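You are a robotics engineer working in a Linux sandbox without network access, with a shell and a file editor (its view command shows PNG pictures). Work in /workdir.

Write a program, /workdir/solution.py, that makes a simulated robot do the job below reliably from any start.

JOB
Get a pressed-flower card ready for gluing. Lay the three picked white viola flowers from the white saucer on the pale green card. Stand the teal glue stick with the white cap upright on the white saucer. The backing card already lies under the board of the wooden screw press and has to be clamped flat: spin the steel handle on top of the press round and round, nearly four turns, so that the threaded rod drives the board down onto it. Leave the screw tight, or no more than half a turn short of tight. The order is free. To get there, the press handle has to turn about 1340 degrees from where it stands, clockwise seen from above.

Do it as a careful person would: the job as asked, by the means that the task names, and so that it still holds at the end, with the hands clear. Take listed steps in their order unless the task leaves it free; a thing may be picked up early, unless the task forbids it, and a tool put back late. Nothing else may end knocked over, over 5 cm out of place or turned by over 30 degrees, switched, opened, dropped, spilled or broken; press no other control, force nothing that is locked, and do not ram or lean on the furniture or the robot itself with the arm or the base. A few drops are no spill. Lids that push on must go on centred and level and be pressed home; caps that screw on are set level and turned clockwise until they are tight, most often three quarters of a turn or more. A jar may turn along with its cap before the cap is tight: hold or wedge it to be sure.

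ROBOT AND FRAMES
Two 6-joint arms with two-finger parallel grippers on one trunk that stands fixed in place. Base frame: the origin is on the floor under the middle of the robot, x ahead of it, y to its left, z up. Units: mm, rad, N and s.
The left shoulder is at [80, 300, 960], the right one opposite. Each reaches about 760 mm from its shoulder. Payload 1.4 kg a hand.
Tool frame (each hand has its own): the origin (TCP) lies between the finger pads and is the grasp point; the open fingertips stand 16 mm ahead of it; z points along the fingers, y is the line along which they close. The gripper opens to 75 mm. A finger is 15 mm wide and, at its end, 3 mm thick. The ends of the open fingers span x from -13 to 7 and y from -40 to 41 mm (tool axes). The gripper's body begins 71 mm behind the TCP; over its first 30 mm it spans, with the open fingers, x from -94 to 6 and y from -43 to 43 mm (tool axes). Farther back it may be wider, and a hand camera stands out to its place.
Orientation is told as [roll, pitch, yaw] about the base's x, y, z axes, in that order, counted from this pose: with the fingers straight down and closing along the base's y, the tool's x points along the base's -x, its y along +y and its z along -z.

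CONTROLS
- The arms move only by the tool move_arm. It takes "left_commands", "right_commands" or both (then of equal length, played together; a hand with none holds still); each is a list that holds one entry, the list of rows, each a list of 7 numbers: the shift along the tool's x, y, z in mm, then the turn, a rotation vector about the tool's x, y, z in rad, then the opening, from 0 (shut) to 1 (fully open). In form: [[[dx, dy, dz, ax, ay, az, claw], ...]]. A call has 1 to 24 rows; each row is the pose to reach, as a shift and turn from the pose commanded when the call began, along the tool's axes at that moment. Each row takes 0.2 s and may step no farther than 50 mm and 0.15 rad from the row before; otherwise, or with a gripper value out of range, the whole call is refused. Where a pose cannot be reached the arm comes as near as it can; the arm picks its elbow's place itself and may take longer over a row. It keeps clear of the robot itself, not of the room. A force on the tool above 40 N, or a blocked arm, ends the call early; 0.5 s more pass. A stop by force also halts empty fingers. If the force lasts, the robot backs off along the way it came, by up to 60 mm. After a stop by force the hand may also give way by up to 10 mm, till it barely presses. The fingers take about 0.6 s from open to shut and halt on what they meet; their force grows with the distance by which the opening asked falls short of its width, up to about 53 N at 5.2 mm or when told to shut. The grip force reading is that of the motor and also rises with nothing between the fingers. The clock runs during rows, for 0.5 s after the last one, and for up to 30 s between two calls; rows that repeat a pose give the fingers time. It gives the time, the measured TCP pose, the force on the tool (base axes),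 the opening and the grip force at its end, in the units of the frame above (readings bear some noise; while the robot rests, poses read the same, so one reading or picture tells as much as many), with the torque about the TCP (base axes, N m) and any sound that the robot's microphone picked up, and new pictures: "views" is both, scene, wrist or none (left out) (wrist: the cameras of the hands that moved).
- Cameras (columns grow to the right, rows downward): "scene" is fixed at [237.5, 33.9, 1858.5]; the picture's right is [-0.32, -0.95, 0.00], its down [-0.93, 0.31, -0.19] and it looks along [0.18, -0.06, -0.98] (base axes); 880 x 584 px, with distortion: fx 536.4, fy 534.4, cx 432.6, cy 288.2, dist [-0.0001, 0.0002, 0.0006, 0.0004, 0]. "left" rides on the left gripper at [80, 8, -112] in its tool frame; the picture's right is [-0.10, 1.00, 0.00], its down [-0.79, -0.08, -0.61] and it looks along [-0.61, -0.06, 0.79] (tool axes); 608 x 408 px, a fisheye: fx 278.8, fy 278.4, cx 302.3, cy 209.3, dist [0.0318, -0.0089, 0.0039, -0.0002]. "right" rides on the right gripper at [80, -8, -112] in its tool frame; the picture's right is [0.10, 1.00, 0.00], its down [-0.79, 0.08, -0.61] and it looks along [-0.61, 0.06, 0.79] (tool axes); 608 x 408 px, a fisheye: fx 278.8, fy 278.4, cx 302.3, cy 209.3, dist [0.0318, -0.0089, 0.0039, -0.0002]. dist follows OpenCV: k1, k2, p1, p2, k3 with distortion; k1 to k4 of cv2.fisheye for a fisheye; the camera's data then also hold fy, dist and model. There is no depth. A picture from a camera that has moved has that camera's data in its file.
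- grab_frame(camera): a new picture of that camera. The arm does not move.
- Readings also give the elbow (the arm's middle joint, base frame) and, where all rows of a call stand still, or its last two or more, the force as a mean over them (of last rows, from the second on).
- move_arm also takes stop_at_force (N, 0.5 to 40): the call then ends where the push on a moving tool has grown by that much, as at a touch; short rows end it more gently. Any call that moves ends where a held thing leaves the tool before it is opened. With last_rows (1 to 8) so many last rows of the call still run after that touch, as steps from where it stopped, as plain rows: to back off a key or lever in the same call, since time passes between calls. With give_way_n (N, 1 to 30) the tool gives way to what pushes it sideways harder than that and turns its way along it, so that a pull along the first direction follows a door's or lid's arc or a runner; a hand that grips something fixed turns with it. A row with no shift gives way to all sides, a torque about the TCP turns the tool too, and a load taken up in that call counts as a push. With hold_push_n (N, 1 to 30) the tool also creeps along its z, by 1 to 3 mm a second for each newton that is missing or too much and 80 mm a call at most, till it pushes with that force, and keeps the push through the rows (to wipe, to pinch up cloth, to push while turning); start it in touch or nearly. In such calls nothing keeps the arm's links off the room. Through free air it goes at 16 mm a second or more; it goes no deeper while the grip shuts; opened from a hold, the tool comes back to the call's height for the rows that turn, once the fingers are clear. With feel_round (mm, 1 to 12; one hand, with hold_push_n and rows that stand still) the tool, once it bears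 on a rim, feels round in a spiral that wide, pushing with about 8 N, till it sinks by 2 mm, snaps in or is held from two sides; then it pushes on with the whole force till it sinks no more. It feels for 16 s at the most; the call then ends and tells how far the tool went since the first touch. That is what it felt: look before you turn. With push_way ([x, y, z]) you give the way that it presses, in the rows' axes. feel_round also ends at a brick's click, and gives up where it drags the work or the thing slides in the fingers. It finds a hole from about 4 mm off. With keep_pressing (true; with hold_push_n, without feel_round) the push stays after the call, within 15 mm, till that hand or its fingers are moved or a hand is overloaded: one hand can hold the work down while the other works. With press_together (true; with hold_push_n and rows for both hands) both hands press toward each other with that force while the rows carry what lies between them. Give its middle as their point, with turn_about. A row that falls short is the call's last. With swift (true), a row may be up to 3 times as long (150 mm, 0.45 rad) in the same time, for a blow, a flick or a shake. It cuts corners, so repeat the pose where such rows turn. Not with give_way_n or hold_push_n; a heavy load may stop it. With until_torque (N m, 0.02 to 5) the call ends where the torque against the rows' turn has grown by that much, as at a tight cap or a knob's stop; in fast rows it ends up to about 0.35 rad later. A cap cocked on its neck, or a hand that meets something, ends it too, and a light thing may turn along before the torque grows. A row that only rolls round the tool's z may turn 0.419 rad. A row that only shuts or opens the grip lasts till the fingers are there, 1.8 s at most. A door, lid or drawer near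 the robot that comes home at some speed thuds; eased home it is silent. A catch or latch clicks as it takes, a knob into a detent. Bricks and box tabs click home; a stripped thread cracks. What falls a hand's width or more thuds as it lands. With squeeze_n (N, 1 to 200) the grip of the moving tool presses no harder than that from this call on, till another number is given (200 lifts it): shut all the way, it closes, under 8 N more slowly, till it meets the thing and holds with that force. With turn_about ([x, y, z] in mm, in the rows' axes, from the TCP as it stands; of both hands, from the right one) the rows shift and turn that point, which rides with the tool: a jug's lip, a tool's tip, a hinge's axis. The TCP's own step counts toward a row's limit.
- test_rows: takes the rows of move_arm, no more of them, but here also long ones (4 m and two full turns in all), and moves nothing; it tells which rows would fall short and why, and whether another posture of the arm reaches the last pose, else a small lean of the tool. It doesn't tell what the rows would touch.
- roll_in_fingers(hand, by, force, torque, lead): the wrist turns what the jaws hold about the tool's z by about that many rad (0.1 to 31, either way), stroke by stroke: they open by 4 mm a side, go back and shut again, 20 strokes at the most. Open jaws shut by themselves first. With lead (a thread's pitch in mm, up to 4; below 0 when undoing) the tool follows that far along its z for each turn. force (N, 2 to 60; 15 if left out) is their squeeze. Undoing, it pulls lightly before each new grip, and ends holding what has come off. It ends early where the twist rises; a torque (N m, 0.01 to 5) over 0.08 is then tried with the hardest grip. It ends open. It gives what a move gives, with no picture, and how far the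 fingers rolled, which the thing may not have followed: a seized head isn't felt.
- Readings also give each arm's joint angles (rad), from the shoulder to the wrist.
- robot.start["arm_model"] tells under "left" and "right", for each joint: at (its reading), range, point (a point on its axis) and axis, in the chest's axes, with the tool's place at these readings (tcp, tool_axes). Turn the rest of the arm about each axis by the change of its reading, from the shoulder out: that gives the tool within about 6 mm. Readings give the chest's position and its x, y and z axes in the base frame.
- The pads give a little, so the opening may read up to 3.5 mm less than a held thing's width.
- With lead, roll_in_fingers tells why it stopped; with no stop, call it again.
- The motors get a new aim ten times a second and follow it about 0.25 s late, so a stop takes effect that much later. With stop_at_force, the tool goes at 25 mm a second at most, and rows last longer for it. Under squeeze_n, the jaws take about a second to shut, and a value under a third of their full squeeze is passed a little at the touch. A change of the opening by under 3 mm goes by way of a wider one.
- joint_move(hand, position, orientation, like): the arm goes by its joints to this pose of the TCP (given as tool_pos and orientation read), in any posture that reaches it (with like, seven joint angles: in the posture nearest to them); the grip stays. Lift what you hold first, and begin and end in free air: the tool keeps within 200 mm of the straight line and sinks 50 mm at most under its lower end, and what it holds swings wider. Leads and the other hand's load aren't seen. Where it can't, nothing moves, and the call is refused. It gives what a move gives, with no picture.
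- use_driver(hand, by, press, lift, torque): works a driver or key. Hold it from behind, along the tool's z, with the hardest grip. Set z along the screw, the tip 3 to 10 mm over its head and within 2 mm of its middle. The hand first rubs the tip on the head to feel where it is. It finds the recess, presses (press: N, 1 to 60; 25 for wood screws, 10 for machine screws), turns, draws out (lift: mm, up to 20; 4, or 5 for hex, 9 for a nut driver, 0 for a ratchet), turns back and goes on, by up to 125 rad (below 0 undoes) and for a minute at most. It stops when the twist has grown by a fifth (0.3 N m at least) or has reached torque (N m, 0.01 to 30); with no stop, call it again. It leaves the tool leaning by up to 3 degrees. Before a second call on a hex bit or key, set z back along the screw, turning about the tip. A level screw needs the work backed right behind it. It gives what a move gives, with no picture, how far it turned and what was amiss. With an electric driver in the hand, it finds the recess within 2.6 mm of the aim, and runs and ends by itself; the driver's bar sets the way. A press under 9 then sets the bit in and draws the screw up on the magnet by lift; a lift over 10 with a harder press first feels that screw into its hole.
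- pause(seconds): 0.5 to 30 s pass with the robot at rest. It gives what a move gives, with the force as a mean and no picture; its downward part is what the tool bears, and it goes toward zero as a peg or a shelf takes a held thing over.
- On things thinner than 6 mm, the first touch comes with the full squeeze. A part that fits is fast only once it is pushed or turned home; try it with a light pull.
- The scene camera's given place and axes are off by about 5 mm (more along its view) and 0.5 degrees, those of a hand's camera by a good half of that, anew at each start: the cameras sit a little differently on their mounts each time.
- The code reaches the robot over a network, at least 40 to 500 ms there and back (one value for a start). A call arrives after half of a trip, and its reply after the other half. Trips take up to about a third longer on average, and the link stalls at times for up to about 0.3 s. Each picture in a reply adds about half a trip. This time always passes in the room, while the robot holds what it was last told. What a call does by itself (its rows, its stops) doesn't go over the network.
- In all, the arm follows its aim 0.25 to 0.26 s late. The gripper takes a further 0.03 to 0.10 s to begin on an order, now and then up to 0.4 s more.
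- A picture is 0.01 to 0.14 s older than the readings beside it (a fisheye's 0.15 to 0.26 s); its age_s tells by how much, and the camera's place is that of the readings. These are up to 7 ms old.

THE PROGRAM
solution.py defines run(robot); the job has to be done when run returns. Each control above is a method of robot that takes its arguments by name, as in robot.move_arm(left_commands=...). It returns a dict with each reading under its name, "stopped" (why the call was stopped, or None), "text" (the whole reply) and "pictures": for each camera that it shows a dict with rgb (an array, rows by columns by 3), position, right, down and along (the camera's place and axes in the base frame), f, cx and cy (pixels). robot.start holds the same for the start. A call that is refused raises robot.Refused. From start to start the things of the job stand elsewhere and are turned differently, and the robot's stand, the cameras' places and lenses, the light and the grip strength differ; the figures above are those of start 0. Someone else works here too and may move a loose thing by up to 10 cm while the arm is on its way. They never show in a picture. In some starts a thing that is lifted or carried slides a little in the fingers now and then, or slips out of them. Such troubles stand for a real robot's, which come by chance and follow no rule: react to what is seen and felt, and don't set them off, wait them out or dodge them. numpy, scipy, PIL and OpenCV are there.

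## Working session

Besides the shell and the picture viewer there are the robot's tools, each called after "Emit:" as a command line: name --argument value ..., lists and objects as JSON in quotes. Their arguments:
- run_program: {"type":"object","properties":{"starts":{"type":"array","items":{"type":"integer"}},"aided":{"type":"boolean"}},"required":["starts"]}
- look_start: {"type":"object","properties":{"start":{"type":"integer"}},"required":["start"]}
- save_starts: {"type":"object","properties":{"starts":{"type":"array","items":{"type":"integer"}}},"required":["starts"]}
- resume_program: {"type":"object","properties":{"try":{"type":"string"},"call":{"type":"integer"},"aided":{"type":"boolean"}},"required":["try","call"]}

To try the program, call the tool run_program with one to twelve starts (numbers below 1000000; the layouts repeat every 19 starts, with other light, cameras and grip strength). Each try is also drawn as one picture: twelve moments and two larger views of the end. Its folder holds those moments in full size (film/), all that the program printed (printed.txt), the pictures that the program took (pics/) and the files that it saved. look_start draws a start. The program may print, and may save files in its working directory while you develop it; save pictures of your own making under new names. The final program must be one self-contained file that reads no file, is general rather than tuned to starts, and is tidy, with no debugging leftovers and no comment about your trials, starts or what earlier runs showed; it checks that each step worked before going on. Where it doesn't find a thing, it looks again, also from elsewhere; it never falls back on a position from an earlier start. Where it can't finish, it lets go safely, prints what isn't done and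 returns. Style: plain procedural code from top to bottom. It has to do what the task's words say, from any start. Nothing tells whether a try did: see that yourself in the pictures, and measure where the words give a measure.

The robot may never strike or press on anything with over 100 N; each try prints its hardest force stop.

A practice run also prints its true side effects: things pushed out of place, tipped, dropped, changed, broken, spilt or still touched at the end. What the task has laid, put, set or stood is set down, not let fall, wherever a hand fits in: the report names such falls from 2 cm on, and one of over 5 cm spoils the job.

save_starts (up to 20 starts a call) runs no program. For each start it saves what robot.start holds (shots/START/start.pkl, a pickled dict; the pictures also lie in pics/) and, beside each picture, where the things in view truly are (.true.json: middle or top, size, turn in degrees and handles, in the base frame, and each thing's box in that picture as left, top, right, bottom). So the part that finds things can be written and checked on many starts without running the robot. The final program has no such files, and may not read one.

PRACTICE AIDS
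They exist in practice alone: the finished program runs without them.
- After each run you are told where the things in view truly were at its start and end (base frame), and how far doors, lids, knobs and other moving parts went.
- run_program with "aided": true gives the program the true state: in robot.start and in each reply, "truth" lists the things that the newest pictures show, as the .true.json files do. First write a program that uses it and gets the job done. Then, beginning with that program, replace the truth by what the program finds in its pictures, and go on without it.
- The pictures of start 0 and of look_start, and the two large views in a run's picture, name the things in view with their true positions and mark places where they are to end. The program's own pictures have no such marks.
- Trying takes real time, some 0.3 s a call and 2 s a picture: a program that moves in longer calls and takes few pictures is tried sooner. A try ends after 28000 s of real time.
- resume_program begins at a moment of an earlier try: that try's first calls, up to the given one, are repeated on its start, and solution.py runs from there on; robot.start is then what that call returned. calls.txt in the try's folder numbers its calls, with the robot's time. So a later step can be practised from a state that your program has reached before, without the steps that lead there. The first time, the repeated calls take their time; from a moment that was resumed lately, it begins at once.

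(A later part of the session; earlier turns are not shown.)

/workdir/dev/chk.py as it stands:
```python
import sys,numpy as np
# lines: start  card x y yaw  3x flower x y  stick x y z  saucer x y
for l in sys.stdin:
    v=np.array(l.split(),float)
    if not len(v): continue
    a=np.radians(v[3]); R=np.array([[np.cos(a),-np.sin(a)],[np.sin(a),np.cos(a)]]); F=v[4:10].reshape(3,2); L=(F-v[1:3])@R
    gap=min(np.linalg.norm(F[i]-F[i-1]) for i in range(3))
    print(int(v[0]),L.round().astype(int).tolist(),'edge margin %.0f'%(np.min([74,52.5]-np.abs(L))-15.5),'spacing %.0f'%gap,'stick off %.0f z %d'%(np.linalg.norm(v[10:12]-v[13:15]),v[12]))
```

Emit:
run_program --starts '[3809,3810,3812,3813,3815,3816,3818,3806,3800,3804,3817,3808]'

```text
start 3809: the program ran to its end; ended at 454 s after 252 calls; force stops 0; side effects: none; picture: runs/021_start3809/film.png
truly, at the start (base frame, mm): picked viola flower middle [371.0, 237.0, 769.0], turned 135.0 degrees; green mount board top [494.0, 107.0, 761.0], turned 38.0 degrees; picked viola flower middle [378.0, 194.0, 769.0], turned 135.0 degrees; picked viola flower middle [414.0, 230.0, 769.0], turned 135.0 degrees; glue stick middle [346.0, 78.0, 802.0], turned 135.0 degrees; saucer middle [389.0, 219.0, 770.0], turned 135.0 degrees; press handle middle [648.0, -68.0, 981.0], turned to 1080.0 degrees (shut 0.0, open 2520.0); pencil with a brown lead middle [404.0, 461.0, 834.0], turned -121.0 degrees; pencil with a grey lead middle [418.0, 460.0, 833.0], turned -87.0 degrees; eight-b graphite pencil middle [387.0, 469.0, 842.0], turned -95.0 degrees; charcoal pencil middle [379.0, 476.0, 847.0], turned 57.0 degrees; pencil with a green lead middle [452.0, 475.0, 838.0], turned 18.0 degrees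; four-b graphite pencil middle [372.0, 488.0, 844.0], turned -159.0 degrees; pencil with a slate grey lead middle [380.0, 489.0, 844.0], turned -122.0 degrees; pencil with a yellow lead middle [397.0, 483.0, 821.0], turned -99.0 degrees; ebony graphite pencil middle [370.0, 496.0, 850.0], turned -171.0 degrees
truly, at the end (base frame, mm): picked viola flower middle [541.0, 125.0, 764.0], turned 161.0 degrees; green mount board top [498.0, 113.0, 761.0], turned 38.0 degrees; picked viola flower middle [490.0, 124.0, 764.0], turned -139.0 degrees; picked viola flower middle [476.0, 72.0, 764.0], turned 86.0 degrees; glue stick middle [392.0, 220.0, 808.0], turned 159.0 degrees; saucer middle [389.0, 220.0, 770.0], turned 136.0 degrees; press handle middle [644.0, -75.0, 942.0], turned to 2487.1 degrees (shut 0.0, open 2520.0); glue stick cap middle [392.0, 220.0, 847.0], turned 159.0 degrees; charcoal pencil middle [379.0, 476.0, 847.0], turned 57.0 degrees; pencil with a brown lead middle [404.0, 461.0, 834.0], turned -121.0 degrees; pencil with a grey lead middle [418.0, 460.0, 833.0], turned -87.0 degrees; eight-b graphite pencil middle [387.0, 469.0, 842.0], turned -95.0 degrees; pencil with a green lead middle [452.0, 475.0, 838.0], turned 18.0 degrees; four-b graphite pencil middle [372.0, 488.0, 844.0], turned -159.0 degrees; pencil with a slate grey lead middle [380.0, 489.0, 844.0], turned -122.0 degrees; two-b graphite pencil middle [369.0, 504.0, 847.0], turned 1.0 degrees
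truly, parts that move: press handle turns from 0 (shut) to 2520 (open) degrees: 1080 at the start, 1080 to 2487.1 on the way, 2487.1 at the end; press platen slides from 0 (shut) to 70 (open) mm: 30 at the start, 30 to 69.1 on the way, 69.1 at the end
The press handle has been turned by 1408 degrees.

start 3810: the program ran to its end; ended at 463 s after 246 calls; force stops 0; side effects: none; picture: runs/021_start3810/film.png
truly, at the start (base frame, mm): picked viola flower middle [371.0, 166.0, 769.0], turned 135.0 degrees; green mount board top [491.0, 7.0, 761.0], turned 33.0 degrees; picked viola flower middle [378.0, 124.0, 769.0], turned 135.0 degrees; picked viola flower middle [414.0, 159.0, 769.0], turned 135.0 degrees; glue stick middle [346.0, 7.0, 802.0], turned 135.0 degrees; saucer middle [389.0, 148.0, 770.0], turned 135.0 degrees; press handle middle [648.0, -139.0, 981.0], turned to 1080.0 degrees (shut 0.0, open 2520.0); pencil with a brown lead middle [404.0, 390.0, 834.0], turned -121.0 degrees; pencil with a grey lead middle [418.0, 389.0, 833.0], turned -87.0 degrees; eight-b graphite pencil middle [387.0, 398.0, 842.0], turned -95.0 degrees; charcoal pencil middle [379.0, 405.0, 847.0], turned 57.0 degrees; pencil with a green lead middle [452.0, 405.0, 838.0], turned 18.0 degrees; four-b graphite pencil middle [372.0, 417.0, 844.0], turned -159.0 degrees; pencil with a slate grey lead middle [380.0, 418.0, 844.0], turned -122.0 degrees; pencil with a yellow lead middle [397.0, 412.0, 821.0], turned -99.0 degrees; ebony graphite pencil middle [370.0, 425.0, 850.0], turned -171.0 degrees
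truly, at the end (base frame, mm): picked viola flower middle [539.0, 15.0, 764.0], turned 146.0 degrees; green mount board top [491.0, 10.0, 761.0], turned 33.0 degrees; picked viola flower middle [482.0, 22.0, 764.0], turned -151.0 degrees; picked viola flower middle [465.0, -27.0, 764.0], turned 67.0 degrees; glue stick middle [392.0, 150.0, 808.0], turned 156.0 degrees; saucer middle [388.0, 151.0, 770.0], turned 136.0 degrees; press handle middle [644.0, -146.0, 942.0], turned to 2485.2 degrees (shut 0.0, open 2520.0); eight-b graphite pencil middle [387.0, 398.0, 842.0], turned -95.0 degrees; pencil with a brown lead middle [404.0, 390.0, 834.0], turned -121.0 degrees; pencil with a grey lead middle [418.0, 389.0, 833.0], turned -87.0 degrees; pencil with a green lead middle [452.0, 405.0, 838.0], turned 18.0 degrees; pencil with a violet lead middle [461.0, 421.0, 842.0], turned -23.0 degrees; pencil with a yellow lead middle [397.0, 412.0, 821.0], turned -99.0 degrees; glue stick cap middle [392.0, 150.0, 847.0], turned 156.0 degrees; pencil with a sky blue lead middle [463.0, 429.0, 843.0], turned -4.0 degrees; pencil with an orange lead middle [440.0, 439.0, 826.0], turned 36.0 degrees
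truly, parts that move: press handle turns from 0 (shut) to 2520 (open) degrees: 1080 at the start, 1080 to 2485.2 on the way, 2485.2 at the end; press platen slides from 0 (shut) to 70 (open) mm: 35.8 at the start, 35.8 to 69 on the way, 69 at the end
The press handle has been turned by 1406 degrees.

start 3812: the program ran to its end; ended at 433 s after 243 calls; force stops 0; side effects: none; picture: runs/021_start3812/film.png
truly, at the start (base frame, mm): picked viola flower middle [336.0, 202.0, 769.0], turned 135.0 degrees; green mount board top [426.0, -6.0, 761.0], turned -155.0 degrees; picked viola flower middle [343.0, 159.0, 769.0], turned 135.0 degrees; picked viola flower middle [378.0, 194.0, 769.0], turned 135.0 degrees; glue stick middle [311.0, 42.0, 802.0], turned 135.0 degrees; saucer middle [354.0, 184.0, 770.0], turned 135.0 degrees; press handle middle [613.0, -103.0, 981.0], turned to 1080.0 degrees (shut 0.0, open 2520.0); pencil with a grey lead middle [383.0, 424.0, 833.0], turned -87.0 degrees; pencil with a brown lead middle [369.0, 425.0, 834.0], turned -121.0 degrees; eight-b graphite pencil middle [351.0, 434.0, 842.0], turned -95.0 degrees; pencil with a green lead middle [416.0, 440.0, 838.0], turned 18.0 degrees; charcoal pencil middle [344.0, 440.0, 847.0], turned 57.0 degrees; pencil with a violet lead middle [425.0, 456.0, 842.0], turned -23.0 degrees; pencil with a yellow lead middle [361.0, 447.0, 821.0], turned -99.0 degrees; pencil with a slate grey lead middle [345.0, 453.0, 844.0], turned -122.0 degrees; four-b graphite pencil middle [337.0, 453.0, 844.0], turned -159.0 degrees
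truly, at the end (base frame, mm): picked viola flower middle [451.0, 32.0, 764.0], turned -121.0 degrees; green mount board top [423.0, -4.0, 761.0], turned -155.0 degrees; picked viola flower middle [396.0, -42.0, 764.0], turned -177.0 degrees; picked viola flower middle [409.0, 17.0, 764.0], turned 74.0 degrees; glue stick middle [360.0, 184.0, 808.0], turned 159.0 degrees; saucer middle [356.0, 185.0, 770.0], turned 136.0 degrees; press handle middle [609.0, -111.0, 942.0], turned to 2485.8 degrees (shut 0.0, open 2520.0); glue stick cap middle [360.0, 184.0, 847.0], turned 159.0 degrees; pencil with a grey lead middle [383.0, 424.0, 833.0], turned -87.0 degrees; charcoal pencil middle [344.0, 440.0, 847.0], turned 57.0 degrees; pencil with a brown lead middle [369.0, 425.0, 834.0], turned -121.0 degrees; eight-b graphite pencil middle [351.0, 434.0, 842.0], turned -95.0 degrees; pencil with a green lead middle [416.0, 440.0, 838.0], turned 18.0 degrees; pencil with a violet lead middle [425.0, 456.0, 842.0], turned -23.0 degrees; pencil with a slate grey lead middle [345.0, 453.0, 844.0], turned -122.0 degrees; four-b graphite pencil middle [337.0, 453.0, 844.0], turned -159.0 degrees
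truly, parts that move: press handle turns from 0 (shut) to 2520 (open) degrees: 1080 at the start, 1080 to 2485.8 on the way, 2485.8 at the end; press platen slides from 0 (shut) to 70 (open) mm: 30 at the start, 30 to 69.1 on the way, 69.1 at the end
The press handle has been turned by 1404 degrees.

start 3813: the program ran to its end; ended at 473 s after 253 calls; force stops 0; side effects: none; picture: runs/021_start3813/film.png
truly, at the start (base frame, mm): picked viola flower middle [265.0, 202.0, 769.0], turned 135.0 degrees; green mount board top [406.0, 71.0, 761.0], turned -131.0 degrees; picked viola flower middle [272.0, 159.0, 769.0], turned 135.0 degrees; picked viola flower middle [308.0, 194.0, 769.0], turned 135.0 degrees; glue stick middle [240.0, 42.0, 802.0], turned 135.0 degrees; saucer middle [283.0, 184.0, 770.0], turned 135.0 degrees; press handle middle [542.0, -103.0, 981.0], turned to 1080.0 degrees (shut 0.0, open 2520.0); pencil with a green lead middle [346.0, 440.0, 838.0], turned 18.0 degrees; pencil with a grey lead middle [312.0, 424.0, 833.0], turned -87.0 degrees; pencil with a violet lead middle [355.0, 456.0, 842.0], turned -23.0 degrees; pencil with a brown lead middle [298.0, 425.0, 834.0], turned -121.0 degrees; pencil with a sky blue lead middle [357.0, 464.0, 843.0], turned -4.0 degrees; eight-b graphite pencil middle [281.0, 434.0, 842.0], turned -95.0 degrees; charcoal pencil middle [273.0, 440.0, 847.0], turned 57.0 degrees; pencil with a light blue lead middle [343.0, 474.0, 827.0], turned 32.0 degrees; pencil with an orange lead middle [334.0, 475.0, 826.0], turned 36.0 degrees
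truly, at the end (base frame, mm): picked viola flower middle [422.0, 65.0, 764.0], turned 178.0 degrees; green mount board top [406.0, 78.0, 761.0], turned -132.0 degrees; picked viola flower middle [421.0, 118.0, 764.0], turned -151.0 degrees; picked viola flower middle [360.0, 63.0, 764.0], turned 69.0 degrees; glue stick middle [287.0, 182.0, 808.0], turned 161.0 degrees; saucer middle [283.0, 182.0, 770.0], turned 135.0 degrees; press handle middle [538.0, -111.0, 942.0], turned to 2486.0 degrees (shut 0.0, open 2520.0); glue stick cap middle [287.0, 182.0, 847.0], turned 161.0 degrees; pencil with a green lead middle [346.0, 440.0, 838.0], turned 18.0 degrees; pencil with a grey lead middle [312.0, 424.0, 833.0], turned -87.0 degrees; pencil with a violet lead middle [355.0, 456.0, 842.0], turned -23.0 degrees; pencil with a brown lead middle [298.0, 425.0, 834.0], turned -121.0 degrees; pencil with a sky blue lead middle [357.0, 464.0, 843.0], turned -4.0 degrees; charcoal pencil middle [273.0, 440.0, 847.0], turned 57.0 degrees; eight-b graphite pencil middle [281.0, 434.0, 842.0], turned -95.0 degrees; pencil with a light blue lead middle [343.0, 474.0, 827.0], turned 32.0 degrees
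truly, parts that move: press handle turns from 0 (shut) to 2520 (open) degrees: 1080 at the start, 1080 to 2486 on the way, 2486 at the end; press platen slides from 0 (shut) to 70 (open) mm: 30 at the start, 30 to 69.1 on the way, 69.1 at the end
The press handle has been turned by 1406 degrees.

start 3815: the program ran to its end; ended at 371 s after 243 calls; force stops 0; side effects: none; picture: runs/021_start3815/film.png
truly, at the start (base frame, mm): picked viola flower middle [336.0, 202.0, 769.0], turned 135.0 degrees; green mount board top [486.0, 43.0, 761.0], turned -128.0 degrees; picked viola flower middle [343.0, 159.0, 769.0], turned 135.0 degrees; picked viola flower middle [378.0, 194.0, 769.0], turned 135.0 degrees; glue stick middle [311.0, 42.0, 802.0], turned 135.0 degrees; saucer middle [354.0, 184.0, 770.0], turned 135.0 degrees; press handle middle [613.0, -103.0, 981.0], turned to 1080.0 degrees (shut 0.0, open 2520.0); pencil with a grey lead middle [383.0, 424.0, 833.0], turned -87.0 degrees; pencil with a brown lead middle [369.0, 425.0, 834.0], turned -121.0 degrees; eight-b graphite pencil middle [351.0, 434.0, 842.0], turned -95.0 degrees; pencil with a green lead middle [416.0, 440.0, 838.0], turned 18.0 degrees; charcoal pencil middle [344.0, 440.0, 847.0], turned 57.0 degrees; pencil with a violet lead middle [425.0, 456.0, 842.0], turned -23.0 degrees; pencil with a slate grey lead middle [345.0, 453.0, 844.0], turned -122.0 degrees; pencil with a yellow lead middle [361.0, 447.0, 821.0], turned -99.0 degrees; four-b graphite pencil middle [337.0, 453.0, 844.0], turned -159.0 degrees
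truly, at the end (base frame, mm): picked viola flower middle [443.0, 30.0, 764.0], turned -158.0 degrees; green mount board top [480.0, 52.0, 761.0], turned -128.0 degrees; picked viola flower middle [526.0, 74.0, 764.0], turned -106.0 degrees; picked viola flower middle [462.0, 63.0, 764.0], turned 69.0 degrees; glue stick middle [355.0, 185.0, 808.0], turned 159.0 degrees; saucer middle [353.0, 185.0, 770.0], turned 136.0 degrees; press handle middle [609.0, -111.0, 942.0], turned to 2485.2 degrees (shut 0.0, open 2520.0); glue stick cap middle [355.0, 185.0, 847.0], turned 159.0 degrees; pencil with a grey lead middle [383.0, 424.0, 833.0], turned -87.0 degrees; charcoal pencil middle [344.0, 440.0, 847.0], turned 57.0 degrees; pencil with a brown lead middle [369.0, 425.0, 834.0], turned -121.0 degrees; eight-b graphite pencil middle [351.0, 434.0, 842.0], turned -95.0 degrees; pencil with a green lead middle [416.0, 440.0, 838.0], turned 18.0 degrees; pencil with a violet lead middle [425.0, 456.0, 842.0], turned -23.0 degrees; four-b graphite pencil middle [337.0, 453.0, 844.0], turned -159.0 degrees; pencil with a sky blue lead middle [428.0, 464.0, 843.0], turned -4.0 degrees
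truly, parts that move: press handle turns from 0 (shut) to 2520 (open) degrees: 1080 at the start, 1080 to 2485.2 on the way, 2485.2 at the end; press platen slides from 0 (shut) to 70 (open) mm: 30 at the start, 30 to 69 on the way, 69 at the end
The press handle has been turned by 1406 degrees.

start 3816: the program ran to its end; ended at 381 s after 247 calls; force stops 0; side effects: none; picture: runs/021_start3816/film.png
truly, at the start (base frame, mm): picked viola flower middle [371.0, 237.0, 769.0], turned 135.0 degrees; green mount board top [542.0, 153.0, 761.0], turned -134.0 degrees; picked viola flower middle [378.0, 194.0, 769.0], turned 135.0 degrees; picked viola flower middle [414.0, 230.0, 769.0], turned 135.0 degrees; glue stick middle [346.0, 78.0, 802.0], turned 135.0 degrees; saucer middle [389.0, 219.0, 770.0], turned 135.0 degrees; press handle middle [648.0, -68.0, 981.0], turned to 1080.0 degrees (shut 0.0, open 2520.0); pencil with a brown lead middle [404.0, 461.0, 834.0], turned -121.0 degrees; pencil with a grey lead middle [418.0, 460.0, 833.0], turned -87.0 degrees; eight-b graphite pencil middle [387.0, 469.0, 842.0], turned -95.0 degrees; charcoal pencil middle [379.0, 476.0, 847.0], turned 57.0 degrees; pencil with a green lead middle [452.0, 475.0, 838.0], turned 18.0 degrees; four-b graphite pencil middle [372.0, 488.0, 844.0], turned -159.0 degrees; pencil with a slate grey lead middle [380.0, 489.0, 844.0], turned -122.0 degrees; pencil with a yellow lead middle [397.0, 483.0, 821.0], turned -99.0 degrees; ebony graphite pencil middle [370.0, 496.0, 850.0], turned -171.0 degrees
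truly, at the end (base frame, mm): picked viola flower middle [557.0, 146.0, 764.0], turned 164.0 degrees; green mount board top [542.0, 160.0, 761.0], turned -134.0 degrees; picked viola flower middle [559.0, 201.0, 764.0], turned -129.0 degrees; picked viola flower middle [497.0, 141.0, 764.0], turned 86.0 degrees; glue stick middle [390.0, 220.0, 808.0], turned 159.0 degrees; saucer middle [389.0, 220.0, 770.0], turned 136.0 degrees; press handle middle [644.0, -75.0, 942.0], turned to 2486.3 degrees (shut 0.0, open 2520.0); glue stick cap middle [390.0, 220.0, 847.0], turned 159.0 degrees; charcoal pencil middle [379.0, 476.0, 847.0], turned 57.0 degrees; pencil with a brown lead middle [404.0, 461.0, 834.0], turned -121.0 degrees; pencil with a grey lead middle [418.0, 460.0, 833.0], turned -87.0 degrees; eight-b graphite pencil middle [387.0, 469.0, 842.0], turned -95.0 degrees; pencil with a green lead middle [452.0, 475.0, 838.0], turned 18.0 degrees; four-b graphite pencil middle [372.0, 488.0, 844.0], turned -159.0 degrees; pencil with a slate grey lead middle [380.0, 489.0, 844.0], turned -122.0 degrees; pencil with a yellow lead middle [397.0, 483.0, 821.0], turned -99.0 degrees
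truly, parts that move: press handle turns from 0 (shut) to 2520 (open) degrees: 1080 at the start, 1080 to 2486.3 on the way, 2486.3 at the end; press platen slides from 0 (shut) to 70 (open) mm: 30 at the start, 30 to 69.1 on the way, 69.1 at the end
The press handle has been turned by 1406 degrees.

start 3818: the program ran to its end; ended at 377 s after 246 calls; force stops 0; side effects: none; picture: runs/021_start3818/film.png
truly, at the start (base frame, mm): picked viola flower middle [301.0, 166.0, 769.0], turned 135.0 degrees; green mount board top [482.0, 49.0, 761.0], turned -146.0 degrees; picked viola flower middle [308.0, 124.0, 769.0], turned 135.0 degrees; picked viola flower middle [343.0, 159.0, 769.0], turned 135.0 degrees; glue stick middle [276.0, 7.0, 802.0], turned 135.0 degrees; saucer middle [318.0, 148.0, 770.0], turned 135.0 degrees; press handle middle [577.0, -139.0, 981.0], turned to 1080.0 degrees (shut 0.0, open 2520.0); pencil with a green lead middle [381.0, 405.0, 838.0], turned 18.0 degrees; pencil with a grey lead middle [347.0, 389.0, 833.0], turned -87.0 degrees; pencil with a brown lead middle [334.0, 390.0, 834.0], turned -121.0 degrees; pencil with a violet lead middle [390.0, 421.0, 842.0], turned -23.0 degrees; pencil with a sky blue lead middle [392.0, 429.0, 843.0], turned -4.0 degrees; eight-b graphite pencil middle [316.0, 398.0, 842.0], turned -95.0 degrees; charcoal pencil middle [308.0, 405.0, 847.0], turned 57.0 degrees; pencil with a light blue lead middle [379.0, 439.0, 827.0], turned 32.0 degrees; pencil with a yellow lead middle [326.0, 412.0, 821.0], turned -99.0 degrees
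truly, at the end (base frame, mm): picked viola flower middle [489.0, 31.0, 764.0], turned -152.0 degrees; green mount board top [477.0, 48.0, 761.0], turned -146.0 degrees; picked viola flower middle [503.0, 85.0, 764.0], turned -140.0 degrees; picked viola flower middle [429.0, 41.0, 764.0], turned 76.0 degrees; glue stick middle [321.0, 149.0, 808.0], turned 157.0 degrees; saucer middle [319.0, 149.0, 770.0], turned 136.0 degrees; press handle middle [573.0, -146.0, 942.0], turned to 2485.9 degrees (shut 0.0, open 2520.0); pencil with a green lead middle [381.0, 405.0, 838.0], turned 18.0 degrees; pencil with a grey lead middle [347.0, 389.0, 833.0], turned -87.0 degrees; pencil with a violet lead middle [390.0, 421.0, 842.0], turned -23.0 degrees; pencil with a brown lead middle [334.0, 390.0, 834.0], turned -121.0 degrees; charcoal pencil middle [308.0, 405.0, 847.0], turned 57.0 degrees; eight-b graphite pencil middle [316.0, 398.0, 842.0], turned -95.0 degrees; pencil with a sky blue lead middle [392.0, 429.0, 843.0], turned -4.0 degrees; pencil with a slate grey lead middle [310.0, 418.0, 844.0], turned -122.0 degrees; four-b graphite pencil middle [302.0, 417.0, 844.0], turned -159.0 degrees
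truly, parts that move: press handle turns from 0 (shut) to 2520 (open) degrees: 1080 at the start, 1080 to 2485.9 on the way, 2485.9 at the end; press platen slides from 0 (shut) to 70 (open) mm: 32.4 at the start, 32.4 to 69.1 on the way, 69.1 at the end
The press handle has been turned by 1407 degrees.

start 3806: the program ran to its end; ended at 435 s after 249 calls; force stops 0; side effects: none; picture: runs/021_start3806/film.png
truly, at the start (base frame, mm): picked viola flower middle [336.0, 202.0, 769.0], turned 135.0 degrees; green mount board top [480.0, 64.0, 761.0], turned 134.0 degrees; picked viola flower middle [343.0, 159.0, 769.0], turned 135.0 degrees; picked viola flower middle [378.0, 194.0, 769.0], turned 135.0 degrees; glue stick middle [311.0, 42.0, 802.0], turned 135.0 degrees; saucer middle [354.0, 184.0, 770.0], turned 135.0 degrees; press handle middle [613.0, -103.0, 981.0], turned to 1080.0 degrees (shut 0.0, open 2520.0); pencil with a grey lead middle [383.0, 424.0, 833.0], turned -87.0 degrees; pencil with a brown lead middle [369.0, 425.0, 834.0], turned -121.0 degrees; eight-b graphite pencil middle [351.0, 434.0, 842.0], turned -95.0 degrees; pencil with a green lead middle [416.0, 440.0, 838.0], turned 18.0 degrees; charcoal pencil middle [344.0, 440.0, 847.0], turned 57.0 degrees; pencil with a violet lead middle [425.0, 456.0, 842.0], turned -23.0 degrees; pencil with a slate grey lead middle [345.0, 453.0, 844.0], turned -122.0 degrees; pencil with a yellow lead middle [361.0, 447.0, 821.0], turned -99.0 degrees; four-b graphite pencil middle [337.0, 453.0, 844.0], turned -159.0 degrees
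truly, at the end (base frame, mm): picked viola flower middle [431.0, 81.0, 764.0], turned 103.0 degrees; green mount board top [474.0, 69.0, 761.0], turned 134.0 degrees; picked viola flower middle [468.0, 56.0, 764.0], turned -102.0 degrees; picked viola flower middle [453.0, 112.0, 764.0], turned 86.0 degrees; glue stick middle [358.0, 185.0, 808.0], turned 161.0 degrees; saucer middle [354.0, 186.0, 770.0], turned 136.0 degrees; press handle middle [609.0, -111.0, 942.0], turned to 2485.6 degrees (shut 0.0, open 2520.0); glue stick cap middle [358.0, 185.0, 847.0], turned 161.0 degrees; pencil with a grey lead middle [383.0, 424.0, 833.0], turned -87.0 degrees; pencil with a brown lead middle [369.0, 425.0, 834.0], turned -121.0 degrees; eight-b graphite pencil middle [351.0, 434.0, 842.0], turned -95.0 degrees; pencil with a green lead middle [416.0, 440.0, 838.0], turned 18.0 degrees; pencil with a violet lead middle [425.0, 456.0, 842.0], turned -23.0 degrees; pencil with a sky blue lead middle [428.0, 464.0, 843.0], turned -4.0 degrees; pencil with a yellow lead middle [361.0, 447.0, 821.0], turned -99.0 degrees; pencil with a light blue lead middle [414.0, 474.0, 827.0], turned 32.0 degrees
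truly, parts that move: press handle turns from 0 (shut) to 2520 (open) degrees: 1080 at the start, 1080 to 2485.6 on the way, 2485.6 at the end; press platen slides from 0 (shut) to 70 (open) mm: 30 at the start, 30 to 69 on the way, 69 at the end
The press handle has been turned by 1405 degrees.

start 3800: the program ran to its end; ended at 404 s after 249 calls; force stops 0; side effects: none; picture: runs/021_start3800/film.png
truly, at the start (base frame, mm): picked viola flower middle [336.0, 202.0, 769.0], turned 135.0 degrees; green mount board top [450.0, 47.0, 761.0], turned -47.0 degrees; picked viola flower middle [343.0, 159.0, 769.0], turned 135.0 degrees; picked viola flower middle [378.0, 194.0, 769.0], turned 135.0 degrees; glue stick middle [311.0, 42.0, 802.0], turned 135.0 degrees; saucer middle [354.0, 184.0, 770.0], turned 135.0 degrees; press handle middle [613.0, -103.0, 981.0], turned to 1080.0 degrees (shut 0.0, open 2520.0); pencil with a grey lead middle [383.0, 424.0, 833.0], turned -87.0 degrees; pencil with a brown lead middle [369.0, 425.0, 834.0], turned -121.0 degrees; eight-b graphite pencil middle [351.0, 434.0, 842.0], turned -95.0 degrees; pencil with a green lead middle [416.0, 440.0, 838.0], turned 18.0 degrees; charcoal pencil middle [344.0, 440.0, 847.0], turned 57.0 degrees; pencil with a violet lead middle [425.0, 456.0, 842.0], turned -23.0 degrees; pencil with a slate grey lead middle [345.0, 453.0, 844.0], turned -122.0 degrees; pencil with a yellow lead middle [361.0, 447.0, 821.0], turned -99.0 degrees; four-b graphite pencil middle [337.0, 453.0, 844.0], turned -159.0 degrees
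truly, at the end (base frame, mm): picked viola flower middle [488.0, 31.0, 764.0], turned 162.0 degrees; green mount board top [447.0, 46.0, 761.0], turned -47.0 degrees; picked viola flower middle [437.0, 32.0, 764.0], turned -94.0 degrees; picked viola flower middle [425.0, 91.0, 764.0], turned 83.0 degrees; glue stick middle [357.0, 185.0, 808.0], turned 159.0 degrees; saucer middle [354.0, 185.0, 770.0], turned 137.0 degrees; press handle middle [609.0, -111.0, 942.0], turned to 2485.2 degrees (shut 0.0, open 2520.0); glue stick cap middle [357.0, 185.0, 847.0], turned 159.0 degrees; pencil with a grey lead middle [383.0, 424.0, 833.0], turned -87.0 degrees; charcoal pencil middle [344.0, 440.0, 847.0], turned 57.0 degrees; pencil with a brown lead middle [369.0, 425.0, 834.0], turned -121.0 degrees; eight-b graphite pencil middle [351.0, 434.0, 842.0], turned -95.0 degrees; pencil with a green lead middle [416.0, 440.0, 838.0], turned 18.0 degrees; pencil with a violet lead middle [425.0, 456.0, 842.0], turned -23.0 degrees; pencil with a sky blue lead middle [428.0, 464.0, 843.0], turned -4.0 degrees; pencil with a yellow lead middle [361.0, 447.0, 821.0], turned -99.0 degrees
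truly, parts that move: press handle turns from 0 (shut) to 2520 (open) degrees: 1080 at the start, 1080 to 2485.2 on the way, 2485.2 at the end; press platen slides from 0 (shut) to 70 (open) mm: 30 at the start, 30 to 69 on the way, 69 at the end
The press handle has been turned by 1404 degrees.

start 3804: the program ran to its end; ended at 385 s after 246 calls; force stops 0; side effects: none; picture: runs/021_start3804/film.png
truly, at the start (base frame, mm): picked viola flower middle [336.0, 202.0, 769.0], turned 135.0 degrees; green mount board top [518.0, 88.0, 761.0], turned -157.0 degrees; picked viola flower middle [343.0, 159.0, 769.0], turned 135.0 degrees; picked viola flower middle [378.0, 194.0, 769.0], turned 135.0 degrees; glue stick middle [311.0, 42.0, 802.0], turned 135.0 degrees; saucer middle [354.0, 184.0, 770.0], turned 135.0 degrees; press handle middle [613.0, -103.0, 981.0], turned to 1080.0 degrees (shut 0.0, open 2520.0); pencil with a grey lead middle [383.0, 424.0, 833.0], turned -87.0 degrees; pencil with a brown lead middle [369.0, 425.0, 834.0], turned -121.0 degrees; eight-b graphite pencil middle [351.0, 434.0, 842.0], turned -95.0 degrees; pencil with a green lead middle [416.0, 440.0, 838.0], turned 18.0 degrees; charcoal pencil middle [344.0, 440.0, 847.0], turned 57.0 degrees; pencil with a violet lead middle [425.0, 456.0, 842.0], turned -23.0 degrees; pencil with a slate grey lead middle [345.0, 453.0, 844.0], turned -122.0 degrees; four-b graphite pencil middle [337.0, 453.0, 844.0], turned -159.0 degrees; pencil with a yellow lead middle [361.0, 447.0, 821.0], turned -99.0 degrees
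truly, at the end (base frame, mm): picked viola flower middle [522.0, 68.0, 764.0], turned 175.0 degrees; green mount board top [516.0, 87.0, 761.0], turned -158.0 degrees; picked viola flower middle [546.0, 123.0, 764.0], turned -131.0 degrees; picked viola flower middle [467.0, 88.0, 764.0], turned 84.0 degrees; glue stick middle [359.0, 185.0, 808.0], turned 160.0 degrees; saucer middle [356.0, 184.0, 770.0], turned 136.0 degrees; press handle middle [609.0, -111.0, 942.0], turned to 2485.2 degrees (shut 0.0, open 2520.0); glue stick cap middle [359.0, 185.0, 847.0], turned 160.0 degrees; charcoal pencil middle [344.0, 440.0, 847.0], turned 57.0 degrees; pencil with a grey lead middle [383.0, 424.0, 833.0], turned -87.0 degrees; pencil with a brown lead middle [369.0, 425.0, 834.0], turned -121.0 degrees; eight-b graphite pencil middle [351.0, 434.0, 842.0], turned -95.0 degrees; pencil with a green lead middle [416.0, 440.0, 838.0], turned 18.0 degrees; pencil with a violet lead middle [425.0, 456.0, 842.0], turned -23.0 degrees; pencil with a slate grey lead middle [345.0, 453.0, 844.0], turned -122.0 degrees; four-b graphite pencil middle [337.0, 453.0, 844.0], turned -159.0 degrees
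truly, parts that move: press handle turns from 0 (shut) to 2520 (open) degrees: 1080 at the start, 1080 to 2485.2 on the way, 2485.2 at the end; press platen slides from 0 (shut) to 70 (open) mm: 30 at the start, 30 to 69 on the way, 69 at the end
The press handle has been turned by 1405 degrees.

start 3817: the program ran to its end; ended at 393 s after 241 calls; force stops 0; side effects: none; picture: runs/021_start3817/film.png
truly, at the start (base frame, mm): picked viola flower middle [336.0, 202.0, 769.0], turned 135.0 degrees; green mount board top [522.0, 100.0, 761.0], turned 133.0 degrees; picked viola flower middle [343.0, 159.0, 769.0], turned 135.0 degrees; picked viola flower middle [378.0, 194.0, 769.0], turned 135.0 degrees; glue stick middle [311.0, 42.0, 802.0], turned 135.0 degrees; saucer middle [354.0, 184.0, 770.0], turned 135.0 degrees; press handle middle [613.0, -103.0, 981.0], turned to 1080.0 degrees (shut 0.0, open 2520.0); pencil with a grey lead middle [383.0, 424.0, 833.0], turned -87.0 degrees; pencil with a brown lead middle [369.0, 425.0, 834.0], turned -121.0 degrees; eight-b graphite pencil middle [351.0, 434.0, 842.0], turned -95.0 degrees; pencil with a green lead middle [416.0, 440.0, 838.0], turned 18.0 degrees; charcoal pencil middle [344.0, 440.0, 847.0], turned 57.0 degrees; pencil with a violet lead middle [425.0, 456.0, 842.0], turned -23.0 degrees; pencil with a yellow lead middle [361.0, 447.0, 821.0], turned -99.0 degrees; pencil with a slate grey lead middle [345.0, 453.0, 844.0], turned -122.0 degrees; four-b graphite pencil middle [337.0, 453.0, 844.0], turned -159.0 degrees
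truly, at the end (base frame, mm): picked viola flower middle [540.0, 61.0, 764.0], turned 110.0 degrees; green mount board top [521.0, 105.0, 761.0], turned 133.0 degrees; picked viola flower middle [484.0, 120.0, 764.0], turned -154.0 degrees; picked viola flower middle [531.0, 119.0, 764.0], turned 86.0 degrees; glue stick middle [355.0, 185.0, 808.0], turned 158.0 degrees; saucer middle [354.0, 184.0, 770.0], turned 135.0 degrees; press handle middle [609.0, -111.0, 942.0], turned to 2483.9 degrees (shut 0.0, open 2520.0); glue stick cap middle [355.0, 185.0, 847.0], turned 158.0 degrees; pencil with a grey lead middle [383.0, 424.0, 833.0], turned -87.0 degrees; charcoal pencil middle [344.0, 440.0, 847.0], turned 57.0 degrees; pencil with a brown lead middle [369.0, 425.0, 834.0], turned -121.0 degrees; eight-b graphite pencil middle [351.0, 434.0, 842.0], turned -95.0 degrees; pencil with a green lead middle [416.0, 440.0, 838.0], turned 18.0 degrees; pencil with a violet lead middle [425.0, 456.0, 842.0], turned -23.0 degrees; four-b graphite pencil middle [337.0, 453.0, 844.0], turned -159.0 degrees; pencil with a sky blue lead middle [428.0, 464.0, 843.0], turned -4.0 degrees
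truly, parts that move: press handle turns from 0 (shut) to 2520 (open) degrees: 1080 at the start, 1080 to 2483.9 on the way, 2483.9 at the end; press platen slides from 0 (shut) to 70 (open) mm: 30 at the start, 30 to 69 on the way, 69 at the end
The press handle has been turned by 1403 degrees.

start 3808: the program ran to its end; ended at 412 s after 242 calls; force stops 0; side effects: none; picture: runs/021_start3808/film.png
truly, at the start (base frame, mm): picked viola flower middle [301.0, 166.0, 769.0], turned 135.0 degrees; green mount board top [381.0, -50.0, 761.0], turned -118.0 degrees; picked viola flower middle [308.0, 124.0, 769.0], turned 135.0 degrees; picked viola flower middle [343.0, 159.0, 769.0], turned 135.0 degrees; glue stick middle [276.0, 7.0, 802.0], turned 135.0 degrees; saucer middle [318.0, 148.0, 770.0], turned 135.0 degrees; press handle middle [577.0, -139.0, 981.0], turned to 1080.0 degrees (shut 0.0, open 2520.0); pencil with a green lead middle [381.0, 405.0, 838.0], turned 18.0 degrees; pencil with a grey lead middle [347.0, 389.0, 833.0], turned -87.0 degrees; pencil with a brown lead middle [334.0, 390.0, 834.0], turned -121.0 degrees; pencil with a violet lead middle [390.0, 421.0, 842.0], turned -23.0 degrees; pencil with a sky blue lead middle [392.0, 429.0, 843.0], turned -4.0 degrees; eight-b graphite pencil middle [316.0, 398.0, 842.0], turned -95.0 degrees; charcoal pencil middle [308.0, 405.0, 847.0], turned 57.0 degrees; pencil with a light blue lead middle [379.0, 439.0, 827.0], turned 32.0 degrees; pencil with a yellow lead middle [326.0, 412.0, 821.0], turned -99.0 degrees
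truly, at the end (base frame, mm): picked viola flower middle [401.0, -57.0, 764.0], turned 84.0 degrees; green mount board top [381.0, -50.0, 761.0], turned -118.0 degrees; picked viola flower middle [348.0, -83.0, 764.0], turned 156.0 degrees; picked viola flower middle [375.0, -1.0, 764.0], turned 65.0 degrees; glue stick middle [322.0, 150.0, 808.0], turned 160.0 degrees; saucer middle [318.0, 150.0, 770.0], turned 136.0 degrees; press handle middle [573.0, -146.0, 942.0], turned to 2485.3 degrees (shut 0.0, open 2520.0); pencil with a green lead middle [381.0, 405.0, 838.0], turned 18.0 degrees; pencil with a grey lead middle [347.0, 389.0, 833.0], turned -87.0 degrees; charcoal pencil middle [308.0, 405.0, 847.0], turned 57.0 degrees; pencil with a brown lead middle [334.0, 390.0, 834.0], turned -121.0 degrees; pencil with a violet lead middle [390.0, 421.0, 842.0], turned -23.0 degrees; eight-b graphite pencil middle [316.0, 398.0, 842.0], turned -95.0 degrees; pencil with a sky blue lead middle [392.0, 429.0, 843.0], turned -4.0 degrees; pencil with a slate grey lead middle [310.0, 418.0, 844.0], turned -122.0 degrees; glue stick cap middle [322.0, 150.0, 847.0], turned 160.0 degrees
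truly, parts that move: press handle turns from 0 (shut) to 2520 (open) degrees: 1080 at the start, 1080 to 2485.3 on the way, 2485.3 at the end; press platen slides from 0 (shut) to 70 (open) mm: 32.6 at the start, 32.6 to 69 on the way, 69 at the end
The press handle has been turned by 1404 degrees.
```

```bash
cd /workdir/dev && python3 chk.py <<'EOF'
3809 498 113 38 541 125 490 124 476 72 392 220 808 389 220
3810 491 10 33 539 15 482 22 465 -27 392 150 808 388 151
3812 423 -4 -155 451 32 396 -42 409 17 360 184 808 356 185
3813 406 78 -132 422 65 421 118 360 63 287 182 808 283 182
3815 480 52 -128 443 30 526 74 462 63 355 185 808 353 185
3816 542 160 -134 557 146 559 201 497 141 390 220 808 389 220
3818 477 48 -146 489 31 503 85 429 41 321 149 808 319 149
3806 474 69 134 431 81 468 56 453 112 358 185 808 354 186
3800 447 46 -47 488 31 437 32 425 91 357 185 808 354 185
3804 516 87 -158 522 68 546 123 467 88 359 185 808 356 184
3817 521 105 133 540 61 484 120 531 119 355 185 808 354 184
3808 381 -50 -118 401 -57 348 -83 375 -1 322 150 808 318 150
EOF
cd /workdir/runs; ls 021_start3809 021_start3809/film; cat 021_*/printed.txt; python3 -c "
from PIL import Image
print(Image.open('021_start3809/film.png').size)"
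```

```text
3809 [[41, -17], [0, 14], [-43, -19]] edge margin 16 spacing 51 stick off 3 z 808
3810 [[43, -22], [-1, 15], [-42, -17]] edge margin 15 spacing 52 stick off 4 z 808
3812 [[-41, -21], [41, 23], [4, -25]] edge margin 12 spacing 45 stick off 4 z 808
3813 [[-1, 21], [-40, -16], [42, -24]] edge margin 13 spacing 53 stick off 4 z 808
3815 [[40, -16], [-46, 23], [2, -21]] edge margin 13 spacing 38 stick off 2 z 808
3816 [[0, 21], [-41, -16], [45, -19]] edge margin 14 spacing 55 stick off 1 z 808
3818 [[0, 21], [-42, -16], [44, -21]] edge margin 15 spacing 56 stick off 2 z 808
3806 [[39, 23], [-5, 13], [46, -15]] edge margin 13 spacing 38 stick off 4 z 808
3800 [[39, 20], [3, -17], [-48, 15]] edge margin 11 spacing 51 stick off 3 z 808
3804 [[2, 20], [-41, -22], [45, -19]] edge margin 13 spacing 59 stick off 3 z 808
3817 [[-45, 16], [36, 17], [3, -17]] edge margin 13 spacing 47 stick off 1 z 808
3808 [[-3, 21], [45, -14], [-40, -28]] edge margin 9 spacing 59 stick off 4 z 808
021_start3809:
calls.txt
film
film.png
pics
printed.txt
solution.py

021_start3809/film:
00_0s.png
01_25s.png
02_45s.png
03_73s.png
04_103s.png
05_134s.png
06_160s.png
07_203s.png
08_254s.png
09_318s.png
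10_372s.png
11_454s.png
The press handle has been turned by 1404 degrees.
The press handle has been turned by 1405 degrees.
The press handle has been turned by 1405 degrees.
The press handle has been turned by 1404 degrees.
The press handle has been turned by 1408 degrees.
The press handle has been turned by 1406 degrees.
The press handle has been turned by 1404 degrees.
The press handle has been turned by 1406 degrees.
The press handle has been turned by 1406 degrees.
The press handle has been turned by 1406 degrees.
The press handle has been turned by 1403 degrees.
The press handle has been turned by 1407 degrees.
(1280, 1000)
```

View /workdir/runs/021_start3815/film.png

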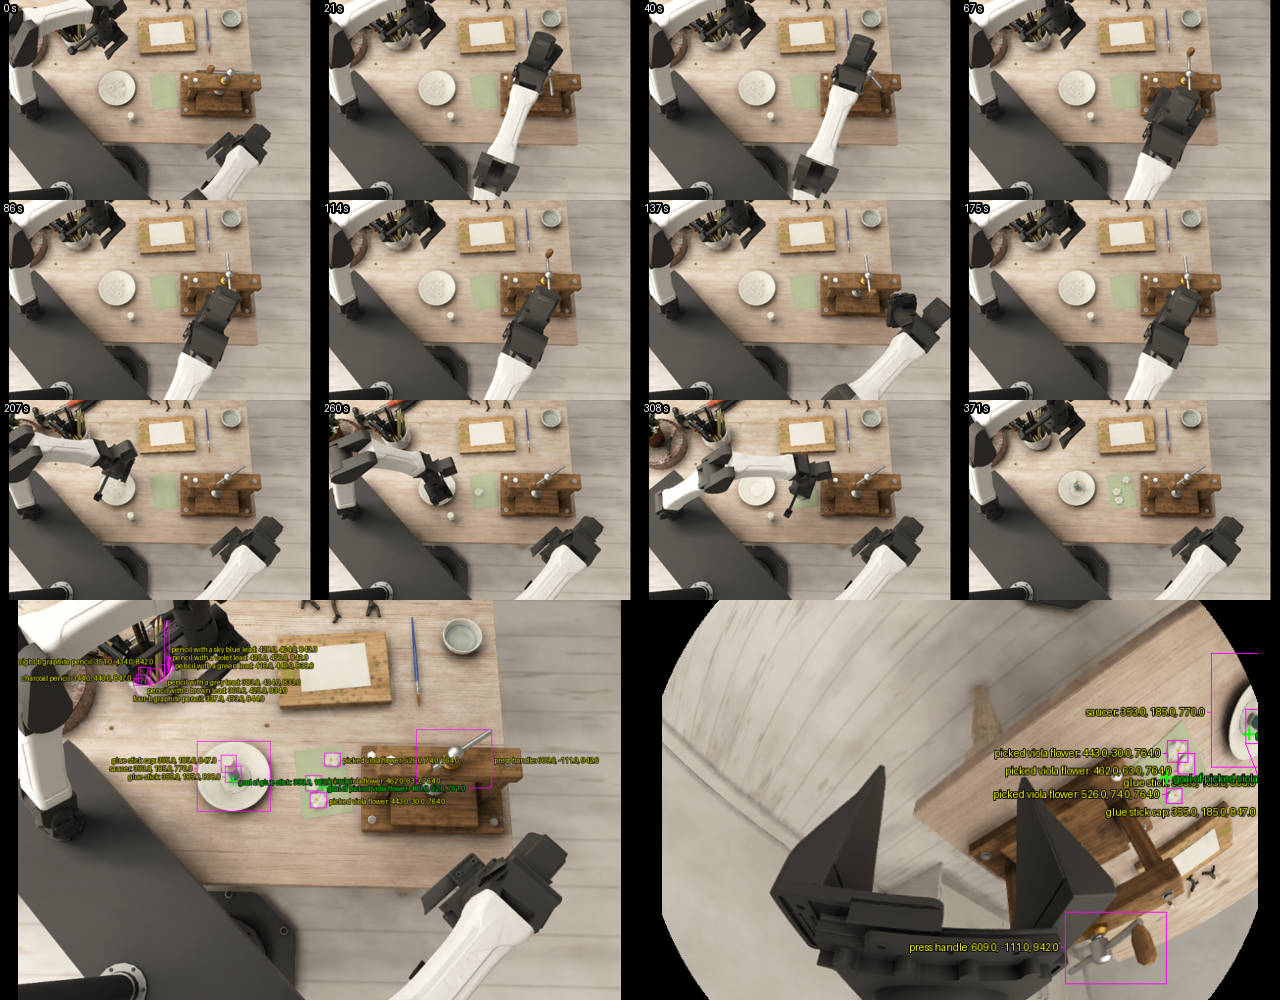

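```bash
cd /workdir/runs; head -c 900 021_start3809/calls.txt; echo; sed -n '100,125p' 021_start3809/calls.txt | cut -c1-220; python3 - <<'EOF'
import glob
from PIL import Image, ImageDraw
ds = sorted(glob.glob('021_start*'))
print(Image.open(sorted(glob.glob(ds[0]+'/film/11_*'))[0]).size)
W,H=480,300
M=Image.new('RGB',(W*3,H*4))
for i,d in enumerate(ds):
    im=Image.open(glob.glob(d+'/film/11_*')[0]).convert('RGB')
    s=im.size[0]/880
    c=im.crop((int(200*s),int(110*s),int(680*s),int(410*s))).resize((W,H),Image.LANCZOS)
    ImageDraw.Draw(c).text((4,4),d,fill=(255,0,0))
    M.paste(c,((i%3)*W,(i//3)*H))
M.save('/workdir/dev/ends021.png')
EOF
```

```text
1 1.4 s move_arm
2 2.5 s joint_move
3 3.6 s move_arm
4 5.1 s move_arm
5 6.2 s joint_move
6 7.3 s move_arm
7 7.7 s grab_frame
8 10.7 s move_arm
9 12.2 s move_arm
10 12.6 s grab_frame
11 17.8 s move_arm
12 20.1 s move_arm
13 24.8 s move_arm
14 26.7 s move_arm
15 29.0 s move_arm
16 30.8 s move_arm
17 31.2 s grab_frame
18 36.6 s move_arm
19 39.5 s move_arm
20 45.2 s move_arm
21 47.1 s move_arm
22 49.0 s move_arm
23 51.3 s move_arm
24 53.2 s move_arm
25 53.5 s grab_frame
26 58.8 s move_arm
27 61.6 s move_arm
28 67.3 s move_arm
29 69.0 s move_arm
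30 70.9 s move_arm
31 73.2 s move_arm
32 75.2 s move_arm
33 75.6 s grab_frame
34 80.8 s move_arm
35 83.7 s move_arm
36 89.4 s move_arm
37 91.1 s move_arm
38 93.1 s move_arm
39 95.5 s move_arm
40 97.4 s move_arm
41 97.8 s grab_frame
42 102.9 s move_arm
43 105.8 s move_arm
44 111.5 s move_arm
45 113.5 s move_arm
46 115.5 s move_arm
47 117.7 s move_arm
4
100 239.2 s move_arm
101 240.3 s move_arm
102 241.6 s move_arm
103 242.7 s move_arm
104 243.8 s move_arm
105 244.9 s move_arm
106 246.0 s move_arm
107 247.1 s move_arm
108 248.2 s move_arm
109 248.6 s grab_frame
110 252.1 s move_arm
111 253.8 s move_arm
112 257.1 s move_arm
113 257.5 s grab_frame
114 259.4 s move_arm
115 260.5 s move_arm
116 261.6 s move_arm
117 262.7 s move_arm
118 263.8 s move_arm
119 264.9 s move_arm
120 266.1 s move_arm
121 267.2 s move_arm
122 268.3 s move_arm
123 269.4 s move_arm
124 269.8 s grab_frame
125 271.9 s move_arm
(640, 400)
```

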